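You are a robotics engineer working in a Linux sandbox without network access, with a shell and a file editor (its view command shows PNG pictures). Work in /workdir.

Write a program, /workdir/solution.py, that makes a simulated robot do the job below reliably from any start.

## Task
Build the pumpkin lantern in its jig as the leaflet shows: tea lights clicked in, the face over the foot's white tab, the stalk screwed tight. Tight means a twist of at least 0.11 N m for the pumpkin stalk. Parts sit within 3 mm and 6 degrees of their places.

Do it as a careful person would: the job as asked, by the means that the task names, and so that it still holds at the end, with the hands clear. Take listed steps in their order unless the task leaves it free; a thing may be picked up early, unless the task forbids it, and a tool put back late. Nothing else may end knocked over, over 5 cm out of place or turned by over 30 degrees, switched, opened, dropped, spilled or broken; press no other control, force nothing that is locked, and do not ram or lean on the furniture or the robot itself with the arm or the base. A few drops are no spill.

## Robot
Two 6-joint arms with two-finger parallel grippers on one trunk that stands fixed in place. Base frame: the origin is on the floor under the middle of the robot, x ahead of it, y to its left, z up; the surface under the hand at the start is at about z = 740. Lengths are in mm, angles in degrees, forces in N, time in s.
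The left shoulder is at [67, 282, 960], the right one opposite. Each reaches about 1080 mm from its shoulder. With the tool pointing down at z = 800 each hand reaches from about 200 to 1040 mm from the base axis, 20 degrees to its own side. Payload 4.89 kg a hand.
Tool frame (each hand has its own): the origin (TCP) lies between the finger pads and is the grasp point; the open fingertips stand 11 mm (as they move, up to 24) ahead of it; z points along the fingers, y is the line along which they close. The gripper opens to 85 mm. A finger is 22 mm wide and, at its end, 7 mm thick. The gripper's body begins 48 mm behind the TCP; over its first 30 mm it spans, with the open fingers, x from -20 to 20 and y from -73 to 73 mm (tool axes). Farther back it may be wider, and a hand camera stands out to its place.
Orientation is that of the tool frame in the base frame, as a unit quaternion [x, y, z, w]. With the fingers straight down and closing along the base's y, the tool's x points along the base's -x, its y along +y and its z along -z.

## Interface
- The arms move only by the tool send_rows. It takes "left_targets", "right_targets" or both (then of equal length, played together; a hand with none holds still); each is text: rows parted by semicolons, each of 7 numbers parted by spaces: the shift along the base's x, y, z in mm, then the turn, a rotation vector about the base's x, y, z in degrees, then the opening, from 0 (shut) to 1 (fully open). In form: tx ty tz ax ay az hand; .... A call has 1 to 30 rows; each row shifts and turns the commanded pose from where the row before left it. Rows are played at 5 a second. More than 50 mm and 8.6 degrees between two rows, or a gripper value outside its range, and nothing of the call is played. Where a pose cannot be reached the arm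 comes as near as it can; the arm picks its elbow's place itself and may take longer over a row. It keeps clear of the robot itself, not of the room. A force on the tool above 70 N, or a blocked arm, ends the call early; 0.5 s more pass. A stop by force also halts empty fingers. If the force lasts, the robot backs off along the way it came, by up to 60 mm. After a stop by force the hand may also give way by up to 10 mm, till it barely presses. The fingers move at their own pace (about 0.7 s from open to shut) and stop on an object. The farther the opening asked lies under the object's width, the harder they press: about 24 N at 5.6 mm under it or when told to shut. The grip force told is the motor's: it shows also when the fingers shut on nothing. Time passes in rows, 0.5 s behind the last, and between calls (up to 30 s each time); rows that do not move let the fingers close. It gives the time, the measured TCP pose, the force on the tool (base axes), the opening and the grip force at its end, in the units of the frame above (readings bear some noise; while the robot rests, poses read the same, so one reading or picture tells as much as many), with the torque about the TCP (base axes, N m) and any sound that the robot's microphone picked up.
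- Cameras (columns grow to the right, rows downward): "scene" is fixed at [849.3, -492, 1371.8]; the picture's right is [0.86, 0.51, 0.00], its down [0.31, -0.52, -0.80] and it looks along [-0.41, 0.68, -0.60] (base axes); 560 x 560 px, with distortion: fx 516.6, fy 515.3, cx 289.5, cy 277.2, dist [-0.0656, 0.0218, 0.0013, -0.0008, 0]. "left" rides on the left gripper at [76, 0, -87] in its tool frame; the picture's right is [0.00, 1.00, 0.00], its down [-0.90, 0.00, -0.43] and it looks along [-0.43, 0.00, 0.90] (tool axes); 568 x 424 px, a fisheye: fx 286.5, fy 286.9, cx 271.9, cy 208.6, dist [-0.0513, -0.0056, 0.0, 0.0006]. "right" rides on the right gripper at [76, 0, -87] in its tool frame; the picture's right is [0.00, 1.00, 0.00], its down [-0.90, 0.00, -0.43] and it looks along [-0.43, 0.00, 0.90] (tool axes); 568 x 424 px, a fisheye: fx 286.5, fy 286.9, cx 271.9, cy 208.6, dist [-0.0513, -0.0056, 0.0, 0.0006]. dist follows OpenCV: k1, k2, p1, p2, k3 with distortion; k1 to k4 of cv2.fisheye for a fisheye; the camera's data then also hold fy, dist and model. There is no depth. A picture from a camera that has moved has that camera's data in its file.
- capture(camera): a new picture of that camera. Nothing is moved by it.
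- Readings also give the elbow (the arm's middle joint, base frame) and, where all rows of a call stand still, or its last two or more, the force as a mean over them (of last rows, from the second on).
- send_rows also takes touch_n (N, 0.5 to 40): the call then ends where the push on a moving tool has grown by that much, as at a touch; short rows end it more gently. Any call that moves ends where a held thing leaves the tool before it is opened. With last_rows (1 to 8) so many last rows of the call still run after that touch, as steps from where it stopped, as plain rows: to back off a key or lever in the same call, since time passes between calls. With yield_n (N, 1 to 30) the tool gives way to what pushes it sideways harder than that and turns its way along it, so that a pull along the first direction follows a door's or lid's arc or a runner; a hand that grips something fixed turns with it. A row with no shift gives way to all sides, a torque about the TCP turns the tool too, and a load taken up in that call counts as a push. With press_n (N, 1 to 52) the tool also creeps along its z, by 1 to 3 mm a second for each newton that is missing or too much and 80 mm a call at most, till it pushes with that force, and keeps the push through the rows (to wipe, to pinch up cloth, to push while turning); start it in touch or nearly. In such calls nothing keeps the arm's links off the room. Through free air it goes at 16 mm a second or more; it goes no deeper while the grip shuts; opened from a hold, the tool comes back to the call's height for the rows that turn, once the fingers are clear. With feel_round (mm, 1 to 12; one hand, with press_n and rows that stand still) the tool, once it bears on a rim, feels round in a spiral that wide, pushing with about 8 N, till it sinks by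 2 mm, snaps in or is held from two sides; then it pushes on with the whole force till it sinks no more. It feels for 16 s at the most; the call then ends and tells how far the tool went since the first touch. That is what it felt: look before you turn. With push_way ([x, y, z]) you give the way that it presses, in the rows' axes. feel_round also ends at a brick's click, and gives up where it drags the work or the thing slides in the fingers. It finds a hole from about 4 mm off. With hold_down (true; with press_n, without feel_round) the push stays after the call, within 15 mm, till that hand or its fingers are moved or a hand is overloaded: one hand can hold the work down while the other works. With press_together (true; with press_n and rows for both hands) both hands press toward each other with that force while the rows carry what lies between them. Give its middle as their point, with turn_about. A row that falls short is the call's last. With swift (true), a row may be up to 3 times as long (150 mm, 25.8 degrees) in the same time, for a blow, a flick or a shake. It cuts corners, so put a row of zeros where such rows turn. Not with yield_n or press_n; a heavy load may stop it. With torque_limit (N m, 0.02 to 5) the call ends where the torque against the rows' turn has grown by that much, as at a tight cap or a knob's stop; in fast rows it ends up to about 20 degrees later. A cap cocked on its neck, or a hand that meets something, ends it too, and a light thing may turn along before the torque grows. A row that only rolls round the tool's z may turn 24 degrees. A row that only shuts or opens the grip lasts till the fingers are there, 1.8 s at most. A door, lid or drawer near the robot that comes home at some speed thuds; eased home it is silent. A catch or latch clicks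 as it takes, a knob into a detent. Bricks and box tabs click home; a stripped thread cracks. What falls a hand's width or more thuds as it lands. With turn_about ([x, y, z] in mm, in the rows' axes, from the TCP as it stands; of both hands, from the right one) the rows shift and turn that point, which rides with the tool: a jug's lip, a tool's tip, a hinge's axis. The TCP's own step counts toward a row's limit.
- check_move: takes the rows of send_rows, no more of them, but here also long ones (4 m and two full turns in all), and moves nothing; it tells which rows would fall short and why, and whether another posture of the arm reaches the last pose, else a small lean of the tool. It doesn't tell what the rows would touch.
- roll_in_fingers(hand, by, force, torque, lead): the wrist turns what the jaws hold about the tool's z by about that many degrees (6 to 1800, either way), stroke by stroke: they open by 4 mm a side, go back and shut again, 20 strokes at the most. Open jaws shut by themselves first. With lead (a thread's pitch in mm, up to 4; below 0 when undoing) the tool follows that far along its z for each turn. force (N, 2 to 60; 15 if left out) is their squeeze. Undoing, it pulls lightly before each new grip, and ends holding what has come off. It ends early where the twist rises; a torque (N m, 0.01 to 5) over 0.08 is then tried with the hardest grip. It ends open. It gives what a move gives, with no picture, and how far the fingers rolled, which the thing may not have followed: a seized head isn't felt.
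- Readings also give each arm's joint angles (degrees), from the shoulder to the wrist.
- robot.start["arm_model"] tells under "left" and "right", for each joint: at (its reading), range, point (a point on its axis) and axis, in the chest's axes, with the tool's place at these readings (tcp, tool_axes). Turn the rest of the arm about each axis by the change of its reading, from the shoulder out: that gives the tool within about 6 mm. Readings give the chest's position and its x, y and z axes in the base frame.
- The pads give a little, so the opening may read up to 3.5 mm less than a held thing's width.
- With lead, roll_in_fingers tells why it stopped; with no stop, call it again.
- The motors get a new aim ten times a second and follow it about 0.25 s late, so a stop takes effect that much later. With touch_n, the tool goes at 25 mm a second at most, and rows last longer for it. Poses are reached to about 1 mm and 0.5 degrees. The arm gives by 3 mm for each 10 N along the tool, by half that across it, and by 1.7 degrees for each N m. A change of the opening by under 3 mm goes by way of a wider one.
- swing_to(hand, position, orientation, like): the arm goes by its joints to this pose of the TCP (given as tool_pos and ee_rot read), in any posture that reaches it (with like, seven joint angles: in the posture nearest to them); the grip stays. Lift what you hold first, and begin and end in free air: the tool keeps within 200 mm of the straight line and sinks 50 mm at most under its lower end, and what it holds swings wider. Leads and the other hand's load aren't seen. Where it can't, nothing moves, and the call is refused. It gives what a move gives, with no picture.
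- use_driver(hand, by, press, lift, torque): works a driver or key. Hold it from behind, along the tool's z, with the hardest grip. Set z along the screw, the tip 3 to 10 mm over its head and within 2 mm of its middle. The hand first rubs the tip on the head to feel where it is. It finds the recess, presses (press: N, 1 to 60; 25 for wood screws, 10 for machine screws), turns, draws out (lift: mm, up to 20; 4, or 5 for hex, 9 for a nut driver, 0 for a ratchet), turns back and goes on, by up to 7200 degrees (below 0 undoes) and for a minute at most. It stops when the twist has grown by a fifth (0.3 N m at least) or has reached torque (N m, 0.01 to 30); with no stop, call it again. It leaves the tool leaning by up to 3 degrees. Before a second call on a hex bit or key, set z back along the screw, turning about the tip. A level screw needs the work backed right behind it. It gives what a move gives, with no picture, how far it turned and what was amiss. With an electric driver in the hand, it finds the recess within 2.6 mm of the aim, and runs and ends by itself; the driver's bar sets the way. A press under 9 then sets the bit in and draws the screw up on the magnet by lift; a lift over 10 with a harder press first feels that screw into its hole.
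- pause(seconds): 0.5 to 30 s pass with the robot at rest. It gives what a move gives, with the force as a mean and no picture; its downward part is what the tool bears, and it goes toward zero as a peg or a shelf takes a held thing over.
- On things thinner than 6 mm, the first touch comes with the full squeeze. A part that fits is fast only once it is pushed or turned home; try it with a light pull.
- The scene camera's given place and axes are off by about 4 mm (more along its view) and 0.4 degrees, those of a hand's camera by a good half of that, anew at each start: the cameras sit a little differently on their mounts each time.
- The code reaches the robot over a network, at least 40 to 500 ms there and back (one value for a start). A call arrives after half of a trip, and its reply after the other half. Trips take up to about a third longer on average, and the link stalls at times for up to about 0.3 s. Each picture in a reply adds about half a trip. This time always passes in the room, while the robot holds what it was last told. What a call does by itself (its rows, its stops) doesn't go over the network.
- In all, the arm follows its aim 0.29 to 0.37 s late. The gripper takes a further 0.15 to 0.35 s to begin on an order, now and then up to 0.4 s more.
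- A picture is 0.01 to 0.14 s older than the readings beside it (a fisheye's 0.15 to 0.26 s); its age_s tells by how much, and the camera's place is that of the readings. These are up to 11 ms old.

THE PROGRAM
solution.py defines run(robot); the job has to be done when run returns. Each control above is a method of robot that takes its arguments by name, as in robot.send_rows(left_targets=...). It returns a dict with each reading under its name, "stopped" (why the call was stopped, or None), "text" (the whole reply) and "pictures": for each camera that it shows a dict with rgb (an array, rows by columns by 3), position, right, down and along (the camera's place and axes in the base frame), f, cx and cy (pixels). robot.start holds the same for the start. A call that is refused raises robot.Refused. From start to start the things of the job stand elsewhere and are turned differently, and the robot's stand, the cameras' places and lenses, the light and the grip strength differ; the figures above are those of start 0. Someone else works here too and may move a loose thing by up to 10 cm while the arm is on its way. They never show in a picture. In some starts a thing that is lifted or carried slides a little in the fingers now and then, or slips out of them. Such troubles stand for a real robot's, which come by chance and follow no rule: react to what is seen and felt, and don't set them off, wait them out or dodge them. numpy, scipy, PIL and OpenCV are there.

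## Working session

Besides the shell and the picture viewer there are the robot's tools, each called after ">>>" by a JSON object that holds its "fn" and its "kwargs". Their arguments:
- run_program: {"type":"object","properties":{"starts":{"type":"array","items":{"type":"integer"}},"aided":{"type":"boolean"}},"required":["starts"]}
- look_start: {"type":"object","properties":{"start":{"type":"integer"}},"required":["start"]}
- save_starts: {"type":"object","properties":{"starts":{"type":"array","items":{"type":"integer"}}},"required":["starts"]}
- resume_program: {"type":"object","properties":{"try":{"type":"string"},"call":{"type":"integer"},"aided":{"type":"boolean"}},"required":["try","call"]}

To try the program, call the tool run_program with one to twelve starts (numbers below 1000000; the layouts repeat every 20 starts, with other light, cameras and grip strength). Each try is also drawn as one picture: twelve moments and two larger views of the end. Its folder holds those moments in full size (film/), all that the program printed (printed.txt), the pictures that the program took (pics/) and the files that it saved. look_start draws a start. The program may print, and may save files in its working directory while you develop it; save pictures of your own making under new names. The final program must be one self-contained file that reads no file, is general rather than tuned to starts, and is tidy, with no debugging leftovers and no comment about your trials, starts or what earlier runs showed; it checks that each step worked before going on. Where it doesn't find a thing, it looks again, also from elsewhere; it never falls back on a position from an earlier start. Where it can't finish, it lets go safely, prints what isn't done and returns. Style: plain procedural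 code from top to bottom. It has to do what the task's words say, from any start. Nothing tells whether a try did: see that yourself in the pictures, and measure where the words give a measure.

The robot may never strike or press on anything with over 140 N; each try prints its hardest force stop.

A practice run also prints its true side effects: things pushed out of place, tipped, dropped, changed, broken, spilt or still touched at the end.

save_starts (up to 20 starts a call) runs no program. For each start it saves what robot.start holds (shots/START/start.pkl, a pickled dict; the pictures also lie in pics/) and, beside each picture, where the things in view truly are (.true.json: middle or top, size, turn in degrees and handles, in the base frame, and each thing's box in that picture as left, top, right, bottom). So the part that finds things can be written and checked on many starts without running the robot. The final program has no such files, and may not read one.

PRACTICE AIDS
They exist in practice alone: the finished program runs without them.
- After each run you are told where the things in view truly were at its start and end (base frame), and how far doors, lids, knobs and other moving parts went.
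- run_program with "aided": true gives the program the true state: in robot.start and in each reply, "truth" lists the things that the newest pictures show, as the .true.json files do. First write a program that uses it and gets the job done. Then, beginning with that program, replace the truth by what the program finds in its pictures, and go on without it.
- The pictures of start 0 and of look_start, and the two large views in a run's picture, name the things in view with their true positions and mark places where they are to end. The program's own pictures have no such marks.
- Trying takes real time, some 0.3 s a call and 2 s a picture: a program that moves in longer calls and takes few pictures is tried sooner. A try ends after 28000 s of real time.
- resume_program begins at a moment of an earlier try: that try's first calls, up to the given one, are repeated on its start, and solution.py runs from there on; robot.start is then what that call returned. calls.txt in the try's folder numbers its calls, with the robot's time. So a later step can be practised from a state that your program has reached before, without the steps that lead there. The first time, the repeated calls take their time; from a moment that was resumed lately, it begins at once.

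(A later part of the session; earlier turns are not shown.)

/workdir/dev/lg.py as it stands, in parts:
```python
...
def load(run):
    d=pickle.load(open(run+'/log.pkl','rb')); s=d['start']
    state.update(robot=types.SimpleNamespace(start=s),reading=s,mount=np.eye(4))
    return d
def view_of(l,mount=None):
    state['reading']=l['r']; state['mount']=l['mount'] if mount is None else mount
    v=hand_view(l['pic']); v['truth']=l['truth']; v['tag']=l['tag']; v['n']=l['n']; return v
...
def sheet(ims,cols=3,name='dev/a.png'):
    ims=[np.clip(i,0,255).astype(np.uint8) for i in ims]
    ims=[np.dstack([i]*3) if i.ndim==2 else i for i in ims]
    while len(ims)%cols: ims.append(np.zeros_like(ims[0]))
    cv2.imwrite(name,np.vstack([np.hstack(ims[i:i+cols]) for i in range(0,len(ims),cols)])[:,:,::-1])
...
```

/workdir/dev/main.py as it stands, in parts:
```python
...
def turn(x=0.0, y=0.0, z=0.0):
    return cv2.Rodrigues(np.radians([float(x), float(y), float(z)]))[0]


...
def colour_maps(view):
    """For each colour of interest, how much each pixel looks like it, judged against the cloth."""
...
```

>>> {"fn": "run_program", "kwargs": {"starts": [0,1,2,3], "aided": true}}

```text
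start 0: the program ran to its end; ended at 487 s after 232 calls; force stops 0; side effects: none; picture: runs/012_start0/film.png
truly, at the start (base frame, mm): pumpkin shell middle [463.0, 272.0, 786.0], turned -10.0 degrees; pumpkin lid middle [428.0, 84.0, 748.0], turned 122.0 degrees; leaf collar middle [584.0, -50.0, 744.0], turned 114.0 degrees; tea light middle [662.0, -89.0, 759.0], turned -173.0 degrees; tea light middle [716.0, -33.0, 759.0], turned 58.0 degrees; pumpkin stalk middle [485.0, 3.0, 756.0], turned -135.0 degrees; ball of twine middle [522.0, 418.0, 776.0], turned -46.0 degrees; ghost middle [813.0, -233.0, 778.0], turned -45.0 degrees; lantern foot middle [588.0, 143.0, 811.0], turned -45.0 degrees; house side middle [866.0, -180.0, 779.0], turned -45.0 degrees; leaflet middle [792.0, 275.0, 873.0], turned -49.0 degrees; door gable middle [919.0, -127.0, 811.0], turned -45.0 degrees; slotted block middle [866.0, -180.0, 748.0], turned -45.0 degrees
truly, at the end (base frame, mm): pumpkin shell middle [598.0, 151.0, 800.0], turned -46.0 degrees; pumpkin lid middle [598.0, 151.0, 848.0], turned -174.0 degrees; leaf collar middle [595.0, 153.0, 860.0], turned 174.0 degrees; tea light middle [580.0, 169.0, 775.0], turned -65.0 degrees; tea light middle [615.0, 134.0, 775.0], turned 1.0 degrees; pumpkin stalk middle [598.0, 152.0, 883.0], turned 168.0 degrees; lantern foot middle [589.0, 142.0, 811.0], turned -45.0 degrees; leaflet middle [792.0, 275.0, 873.0], turned -49.0 degrees; ball of twine middle [522.0, 418.0, 776.0], turned -46.0 degrees; door gable middle [919.0, -127.0, 811.0], turned -45.0 degrees; house side middle [866.0, -180.0, 779.0], turned -45.0 degrees
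tea light t 36.0 | The tea light is not where it was; looking around. | tea light t 136.1 | The tea light is not where it was; looking around. | shell t 199.0 | lid t 253.5 | collar t 309.3 | stalk t 360.7 | Traceback (most recent call last): | KeyError('dev time limit')
wall 665 cpu 15 sim 487 calls 232 pics 40

start 1: the program ran to its end; ended at 421 s after 228 calls; force stops 0; side effects: none; picture: runs/012_start1/film.png
truly, at the start (base frame, mm): pumpkin shell middle [409.0, 108.0, 786.0], turned 122.0 degrees; pumpkin lid middle [478.0, -59.0, 748.0], turned -101.0 degrees; leaf collar middle [564.0, -105.0, 744.0], turned 42.0 degrees; tea light middle [608.0, -191.0, 759.0], turned 172.0 degrees; tea light middle [659.0, -116.0, 759.0], turned 86.0 degrees; pumpkin stalk middle [760.0, -270.0, 756.0], turned -14.0 degrees; ball of twine middle [554.0, 302.0, 776.0], turned -49.0 degrees; lantern foot middle [624.0, 37.0, 811.0], turned -45.0 degrees; ball of twine middle [343.0, 598.0, 1067.0], turned -85.0 degrees
truly, at the end (base frame, mm): pumpkin shell middle [632.0, 45.0, 800.0], turned -45.0 degrees; pumpkin lid middle [632.0, 45.0, 848.0], turned -53.0 degrees; leaf collar middle [635.0, 43.0, 860.0], turned -44.0 degrees; tea light middle [615.0, 63.0, 775.0], turned -37.0 degrees; tea light middle [650.0, 28.0, 775.0], turned 33.0 degrees; pumpkin stalk middle [760.0, -270.0, 756.0], turned -14.0 degrees; ghost middle [849.0, -339.0, 778.0], turned -45.0 degrees; house side middle [902.0, -286.0, 779.0], turned -45.0 degrees; slotted block middle [902.0, -286.0, 748.0], turned -45.0 degrees; door gable middle [955.0, -233.0, 811.0], turned -45.0 degrees; house roof middle [951.0, -513.0, 789.0], turned -45.0 degrees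; garden base middle [1071.0, -392.0, 748.0], turned -45.0 degrees; lantern foot middle [623.0, 36.0, 811.0], turned -45.0 degrees
tea light t 36.1 | The tea light is not where it was; looking around. | tea light t 148.0 | The tea light is not where it was; looking around. | shell t 230.6 | lid t 293.4 | collar t 349.4 | SLID collar [-0.9, -0.3, 1.3, 0.5, -0.4, -0.2] 0.88 | stalk t 405.0 | Traceback (most recent call last): | KeyError('dev time limit')
wall 534 cpu 15 sim 421 calls 228 pics 39

start 2: the program ran to its end; ended at 423 s after 278 calls; force stops 0; side effects: none; picture: runs/012_start2/film.png
truly, at the start (base frame, mm): pumpkin shell middle [366.0, 43.0, 786.0], turned -72.0 degrees; pumpkin lid middle [567.0, -155.0, 748.0], turned 82.0 degrees; leaf collar middle [690.0, -173.0, 744.0], turned 70.0 degrees; tea light middle [489.0, -114.0, 759.0], turned -129.0 degrees; tea light middle [760.0, -51.0, 759.0], turned 121.0 degrees; pumpkin stalk middle [649.0, -282.0, 756.0], turned 26.0 degrees; ghost middle [813.0, -375.0, 778.0], turned -45.0 degrees; house side middle [866.0, -322.0, 779.0], turned -45.0 degrees; ball of twine middle [515.0, 236.0, 776.0], turned -42.0 degrees; door gable middle [919.0, -269.0, 811.0], turned -45.0 degrees; slotted block middle [866.0, -322.0, 748.0], turned -45.0 degrees; lantern foot middle [588.0, 1.0, 811.0], turned -45.0 degrees; house roof middle [916.0, -548.0, 789.0], turned -45.0 degrees
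truly, at the end (base frame, mm): pumpkin shell middle [366.0, 43.0, 786.0], turned -72.0 degrees; pumpkin lid middle [567.0, -155.0, 748.0], turned 82.0 degrees; leaf collar middle [690.0, -173.0, 744.0], turned 70.0 degrees; tea light middle [580.0, 28.0, 775.0], turned 129.0 degrees; tea light middle [615.0, -7.0, 775.0], turned 20.0 degrees; pumpkin stalk middle [649.0, -282.0, 756.0], turned 26.0 degrees; lantern foot middle [588.0, 1.0, 811.0], turned -45.0 degrees; ball of twine middle [515.0, 236.0, 776.0], turned -42.0 degrees; leaflet middle [840.0, 151.0, 873.0], turned -57.0 degrees
tea light t 33.0 | The tea light is not where it was; looking around. | tea light t 97.3 | The tea light is not where it was; looking around. | tea light t 331.9 | The tea light is not where it was; looking around. | Traceback (most recent call last): | KeyError('dev time limit')
wall 544 cpu 12 sim 423 calls 278 pics 26

start 3: the program ran to its end; ended at 425 s after 253 calls; force stops 0; side effects: lantern stalk is still touched; picture: runs/012_start3/film.png
truly, at the start (base frame, mm): pumpkin shell middle [520.0, 265.0, 786.0], turned -55.0 degrees; pumpkin lid middle [291.0, 23.0, 748.0], turned -103.0 degrees; leaf collar middle [497.0, -71.0, 744.0], turned -97.0 degrees; tea light middle [355.0, 141.0, 759.0], turned -40.0 degrees; tea light middle [503.0, -217.0, 759.0], turned -22.0 degrees; pumpkin stalk middle [425.0, -46.0, 756.0], turned -89.0 degrees; door gable middle [560.0, -340.0, 811.0], turned -90.0 degrees; ball of twine middle [649.0, 318.0, 776.0], turned -97.0 degrees; house side middle [485.0, -340.0, 779.0], turned -90.0 degrees; lantern foot middle [517.0, 85.0, 811.0], turned -90.0 degrees; slotted block middle [485.0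, -340.0, 748.0], turned -90.0 degrees; ghost middle [410.0, -340.0, 778.0], turned -90.0 degrees; leaflet middle [844.0, 36.0, 873.0], turned -98.0 degrees
truly, at the end (base frame, mm): pumpkin shell middle [530.0, 85.0, 800.0], turned -89.0 degrees; pumpkin lid middle [529.0, 85.0, 848.0], turned 118.0 degrees; leaf collar middle [527.0, 85.0, 860.0], turned -160.0 degrees; tea light middle [530.0, 60.0, 775.0], turned 178.0 degrees; tea light middle [530.0, 110.0, 775.0], turned 152.0 degrees; pumpkin stalk middle [529.0, 85.0, 925.0], turned 17.0 degrees; lantern foot middle [517.0, 85.0, 811.0], turned -90.0 degrees; ball of twine middle [649.0, 318.0, 776.0], turned -97.0 degrees; leaflet middle [844.0, 36.0, 873.0], turned -98.0 degrees; door gable middle [560.0, -340.0, 811.0], turned -90.0 degrees
tea light t 33.4 | tea light t 135.6 | The tea light is not where it was; looking around. | shell t 230.5 | lid t 290.2 | collar t 343.8 | stalk t 400.5 | Traceback (most recent call last): | KeyError('dev time limit')
wall 543 cpu 17 sim 425 calls 253 pics 43
```

```bash
cd /workdir; grep -v '^    \|File\|cand' runs/012_start0/out.txt | cut -c1-110 | head -80; echo; grep -A14 'tea light t 97' runs/012_start2/out.txt | cut -c1-100; grep -c lower runs/012_*/out.txt; grep -h cand runs/012_*/out.txt | grep tea | awk '{print $(NF-1),$NF}' | tr '\n' ';'
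```

```text
mount [3.33, 0.18, -0.79, -0.17, 0.44, 0.14, 597.44, 152.77, -44.99, 0.29, -0.04, 0.04] 0.93
tea light t 36.0
The tea light is not where it was; looking around.
   grasp tea light cost 0.1 yaw 11 direct True
   hover [716.42 -33.3 ] 0.74
   gripped [0.04 0.17 0.01] 0.81 w 35.2 [-1.96  0.25 33.73]
   hold [-0.3, -0.16, 0.62, 0.21, 0.54, 0.0] 0.89 w 35.2
   lower [0. 0.] off [ 0.   -0.49  4.6 ] True 
   lower [0.9 0. ] off [0.9  0.11 5.3 ] True 
   lower [0.5 0.8] off [-0.1   0.31  5.2 ] True 
   lower [-0.4  0.8] off [-0.6   0.91  5.7 ] True 
   lower [-0.9  0. ] off [-0.4   0.51  5.5 ] True 
   lower [-0.5 -0.8] off [-0.2  -0.99  0.  ] True snap
   home [-0.1  -0.79  0.  ] snap
   foot [596.85 152.55 -44.84] 0.92
   sits tea light [0.47 0.13] 0.84 turned 0.0
tea light t 136.1
The tea light is not where it was; looking around.
   grasp tea light cost 0.02 yaw 29 direct True
   hover [662.54 -88.66] 0.85
   gripped [-0.11 -0.06 -0.02] 0.82 w 36.2 [-2.640e+00 -1.000e-02  3.319e+01]
   hold [-0.0, -0.2, -0.0, -0.59, 0.2, -0.0] 0.91 w 36.2
   lower [0. 0.] off [ 0.09 -0.33 -0.1 ] True snap
   home [ 0.19 -0.23 -0.1 ] snap
   foot [597.49 152.12 -45.09] 0.92
   sits tea light [-0.43  0.28] 0.79 turned 0.0
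shell t 199.0
   face -9.5 0.82
   grasp shell cost 6.19 yaw 90 direct True
   hover [463.43 273.05] 0.99
   gripped [ 0.12 -0.14  0.  ] 0.78 w 57.2 [  0.38  -0.14 102.7 ]
   hold [-0.12, 0.33, 0.17, -0.15, -0.35, -0.0] 0.98 w 57.2
   lower [0. 0.] off [-0.6  0.7  0.3] True 
   home [-0.5  0.8  0.3] 
   foot [597.56 152.08 -45.18] 0.94
   sits shell [-0.83  0.77] 0.99 turned -0.3
lid t 253.5
   grasp lid cost 2.52 yaw -26 direct True
   hover [428.37  83.35] 0.97
   gripped [-0.52  0.07  0.  ] 0.98 w 58.0 [-0.51  0.07 27.7 ]
   hold [-0.38, -0.14, -0.02, 0.21, -0.79, -0.0] 0.98 w 58.0
   lower [0. 0.] off [ 0.41 -0.01  0.  ] True 
   home [ 0.41 -0.01  0.  ] 
   foot [597.29 152.28 -45.12] 1.0
   sits lid [0.52 1.03] 0.67 turned 0.0
collar t 309.3
   grasp collar cost 8.03 yaw -35 direct True
   hover [585.63 -52.4 ] 0.74
   gripped [-0.06 -0.19  0.  ] 0.63 w 21.9 [ 0.55 -0.12 28.5 ]
   hold [-0.85, 0.13, 0.77, -0.11, -0.29, -0.11] 0.84 w 21.9
   lower [0. 0.] off [-0.28 -0.72 -0.1 ] True 
   home [ 0.32 -0.42 -0.2 ] 
   foot [597.37 151.88 -45.48] 0.9
   sits collar [-0.57  1.08] 0.72 turned 3.1
stalk t 360.7
   grasp stalk cost 13.81 yaw -45 direct True
   hover [484.65   3.58] 0.84
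   gripped [-0.5  -0.05  0.  ] 0.82 w 24.8 [-0.33 -0.27 36.1 ]
   hold [0.08, -0.25, -0.07, 0.16, -0.33, -0.0] 0.67 w 24.8
   stroke 317 touch -4.2 sank 1.1 None
   rolled 1060.0 127.0 None None
Traceback (most recent call last):
KeyError('dev time limit')

tea light t 97.3
   cand tea light [ 489.7 -113.8] 0.88 0.63
The tea light is not where it was; looking around.
   cand tea light [624.6   1.3] 0.89 0.81
   cand tea light [ 489.4 -114. ] 0.86 0.75
   grasp tea light cost 1.29 yaw -175 direct True
   hover [ 489.28 -113.68] 0.85
   gripped [ 0.1  -0.15  0.02] 0.84 w 35.7 [-1.94 -0.08 34.13]
   hold [-0.02, 0.04, 0.0, -0.14, 0.16, -0.0] 0.87 w 35.7
   lower [0. 0.] off [0.64 0.02 5.3 ] True 
   lower [0.9 0. ] off [ 0.44 -0.08  4.9 ] True 
   lower [0.5 0.8] off [0.94 1.02 5.2 ] True 
   lower [-0.4  0.8] off [-0.76  0.62  5.2 ] True 
   lower [-0.9  0. ] off [-1.06  0.02  5.6 ] True 
   lower [-0.5 -0.8] off [-0.56 -0.48  5.5 ] True 
runs/012_start0/out.txt:10
runs/012_start1/out.txt:16
runs/012_start2/out.txt:34
runs/012_start3/out.txt:14
0.85 0.87;0.8 0.88;0.86 0.68;0.82 0.9;0.76 0.69;0.84 0.86;0.68 0.83;0.6 0.83;0.68 0.85;0.6 0.78;0.86 0.85;0.83 0.88;0.94 0.7;0.92 0.8;0.88 0.63;0.89 0.81;0.86 0.75;0.83 0.63;0.91 0.83;0.85 0.73;0.86 0.87;0.78 0.9;0.88 0.8;0.87 0.7;0.71 0.87;
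```

```bash
cd /workdir; cat > dev/t8.py <<'E'
from lg import *
import re
np.set_printoptions(precision=2,suppress=True,linewidth=200)
im=np.full((420,420*4,3),255,np.uint8); k=0
for run in sorted(glob.glob(sys.argv[1])):
    L=open(run+'/out.txt').read().split('\n'); fy=float(L[0].split(',')[8]); n=0; cur=None; pts=[]
    for l in L:
        if re.match(r'\w.* t \d',l): cur=l; pts=[]
        m=re.search(r'(lower.*off|home) \[(.*?)\]',l)
        if m and cur.startswith('tea'):
            v=np.array(m.group(2).split(),float); w=turn(z=-(fy+180*n))@v
            if 'home' in l:
                print(run[-7:],n,'tool frame (out,side)',w,len(pts)); n+=1
            else: pts.append(w); cv2.putText(im,'%.1f'%w[2],(int(210+420*(k%4)+w[0]*60)-10,int(210-w[1]*60)),0,0.4,(255,0,0) if n else (0,0,255))
    cv2.drawMarker(im,(210+420*(k%4),210),(0,160,0)); k+=1
d=load('runs/012_start0'); V=[view_of(l) for l in d['log'] if 'locate' in l['tag']][-3:]
A=np.hstack([cv2.resize(v['rgb'],(560,420)) for v in V]); B=np.hstack([cv2.resize(np.dstack([colour_maps(v)['cloth']*255]*3),(560,420)) for v in V])
sheet([im,A,B],1)
E
OMP_NUM_THREADS=1 python3 dev/t8.py 'runs/012_*'; grep -A12 'stalk t' runs/012_start[3]/out.txt | head; tail -12 runs/012_start0/moves.txt | cut -c1-330
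```

```text
_start0 0 tool frame (out,side) [ 0.49 -0.63  0.  ] 6
_start0 1 tool frame (out,side) [-0.3   0.03 -0.1 ] 1
_start1 0 tool frame (out,side) [0.69 0.49 0.  ] 7
_start1 1 tool frame (out,side) [ 0.67 -0.37  0.1 ] 4
_start2 0 tool frame (out,side) [ 0.72  0.49 -0.2 ] 1
_start2 1 tool frame (out,side) [ 0.9  -0.11  0.3 ] 5
_start3 0 tool frame (out,side) [0.89 0.23 0.2 ] 7
_start3 1 tool frame (out,side) [-0.04 -0.08  0.1 ] 2
stalk t 400.5
   cand stalk [425.  -46.7] 1.0 1.0
   grasp stalk cost 0.95 yaw 86 direct True
   hover [425.32 -46.94] 0.9
   gripped [-0.29 -0.06 -0.  ] 0.93 w 24.8 [-0.1  -0.11 35.6 ]
Traceback (most recent call last):
     File "solution.py", line 1089, in run
       _run(L)
       ~~~~^^^
     File "solution.py", line 1056, in run
227 send_rows {'right_targets': (23, '-0.051 -0.037 -0.144 0.006 0.010 7.723 0.412')} 
    t 414.6 [595.4, 152.7, 902.1] F [0.3, -0.8, 0.3] T [-0.04, -0.03, 0.02] w 35.4 0.1 q7 -9.8  
228 send_rows {'right_targets': (2, '1.279 -0.532 0.992 -0.105 -0.045 -0.001 0.412')} 
    t 415.8 [596.7, 152.3, 902.0] F [0.2, 0.3, 0.2] T [-0.01, 0.01, 0.02] w 35.4 0.0 q7 -9.8  
229 send_rows {'right_targets': (2, '0.434 -0.272 1.057 -0.105 -0.045 -0.001 0.412')} 
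    t 417.0 [597.0, 152.3, 903.3] F [0.6, 0.3, -0.1] T [-0.03, 0.01, 0.02] w 35.4 0.1 q7 -9.8  
230 send_rows {'right_targets': (2, '0.239 -0.272 0.212 -0.105 -0.045 -0.001 0.412')} 
    t 418.2 [597.0, 152.2, 904.1] F [0.2, -0.4, 0.7] T [-0.02, -0.01, 0.0] w 35.4 0.1 q7 -9.8  
231 send_rows {'right_targets': (2, '0.239 -0.207 -0.308 -0.105 -0.045 -0.001 0.412')} 
    t 419.5 [597.4, 151.4, 904.2] F [-0.3, -1.8, -0.7] T [0.01, 0.01, 0.01] w 35.4 0.0 q7 -9.7  
232 roll_in_fingers {'hand': (1, 'right'), 'by': 1440, 'force': 15, 'torque': 0.15, 'lead': 1.25} 
    t 486.9 [597.9, 151.4, 901.3] F [-0.2, 0.3, 0.8] T [-0.01, -0.01, 0.02] w 37.4 0.0 q7 150.0  {'fingers rolled': 1060.0, 'strokes': 7}
```

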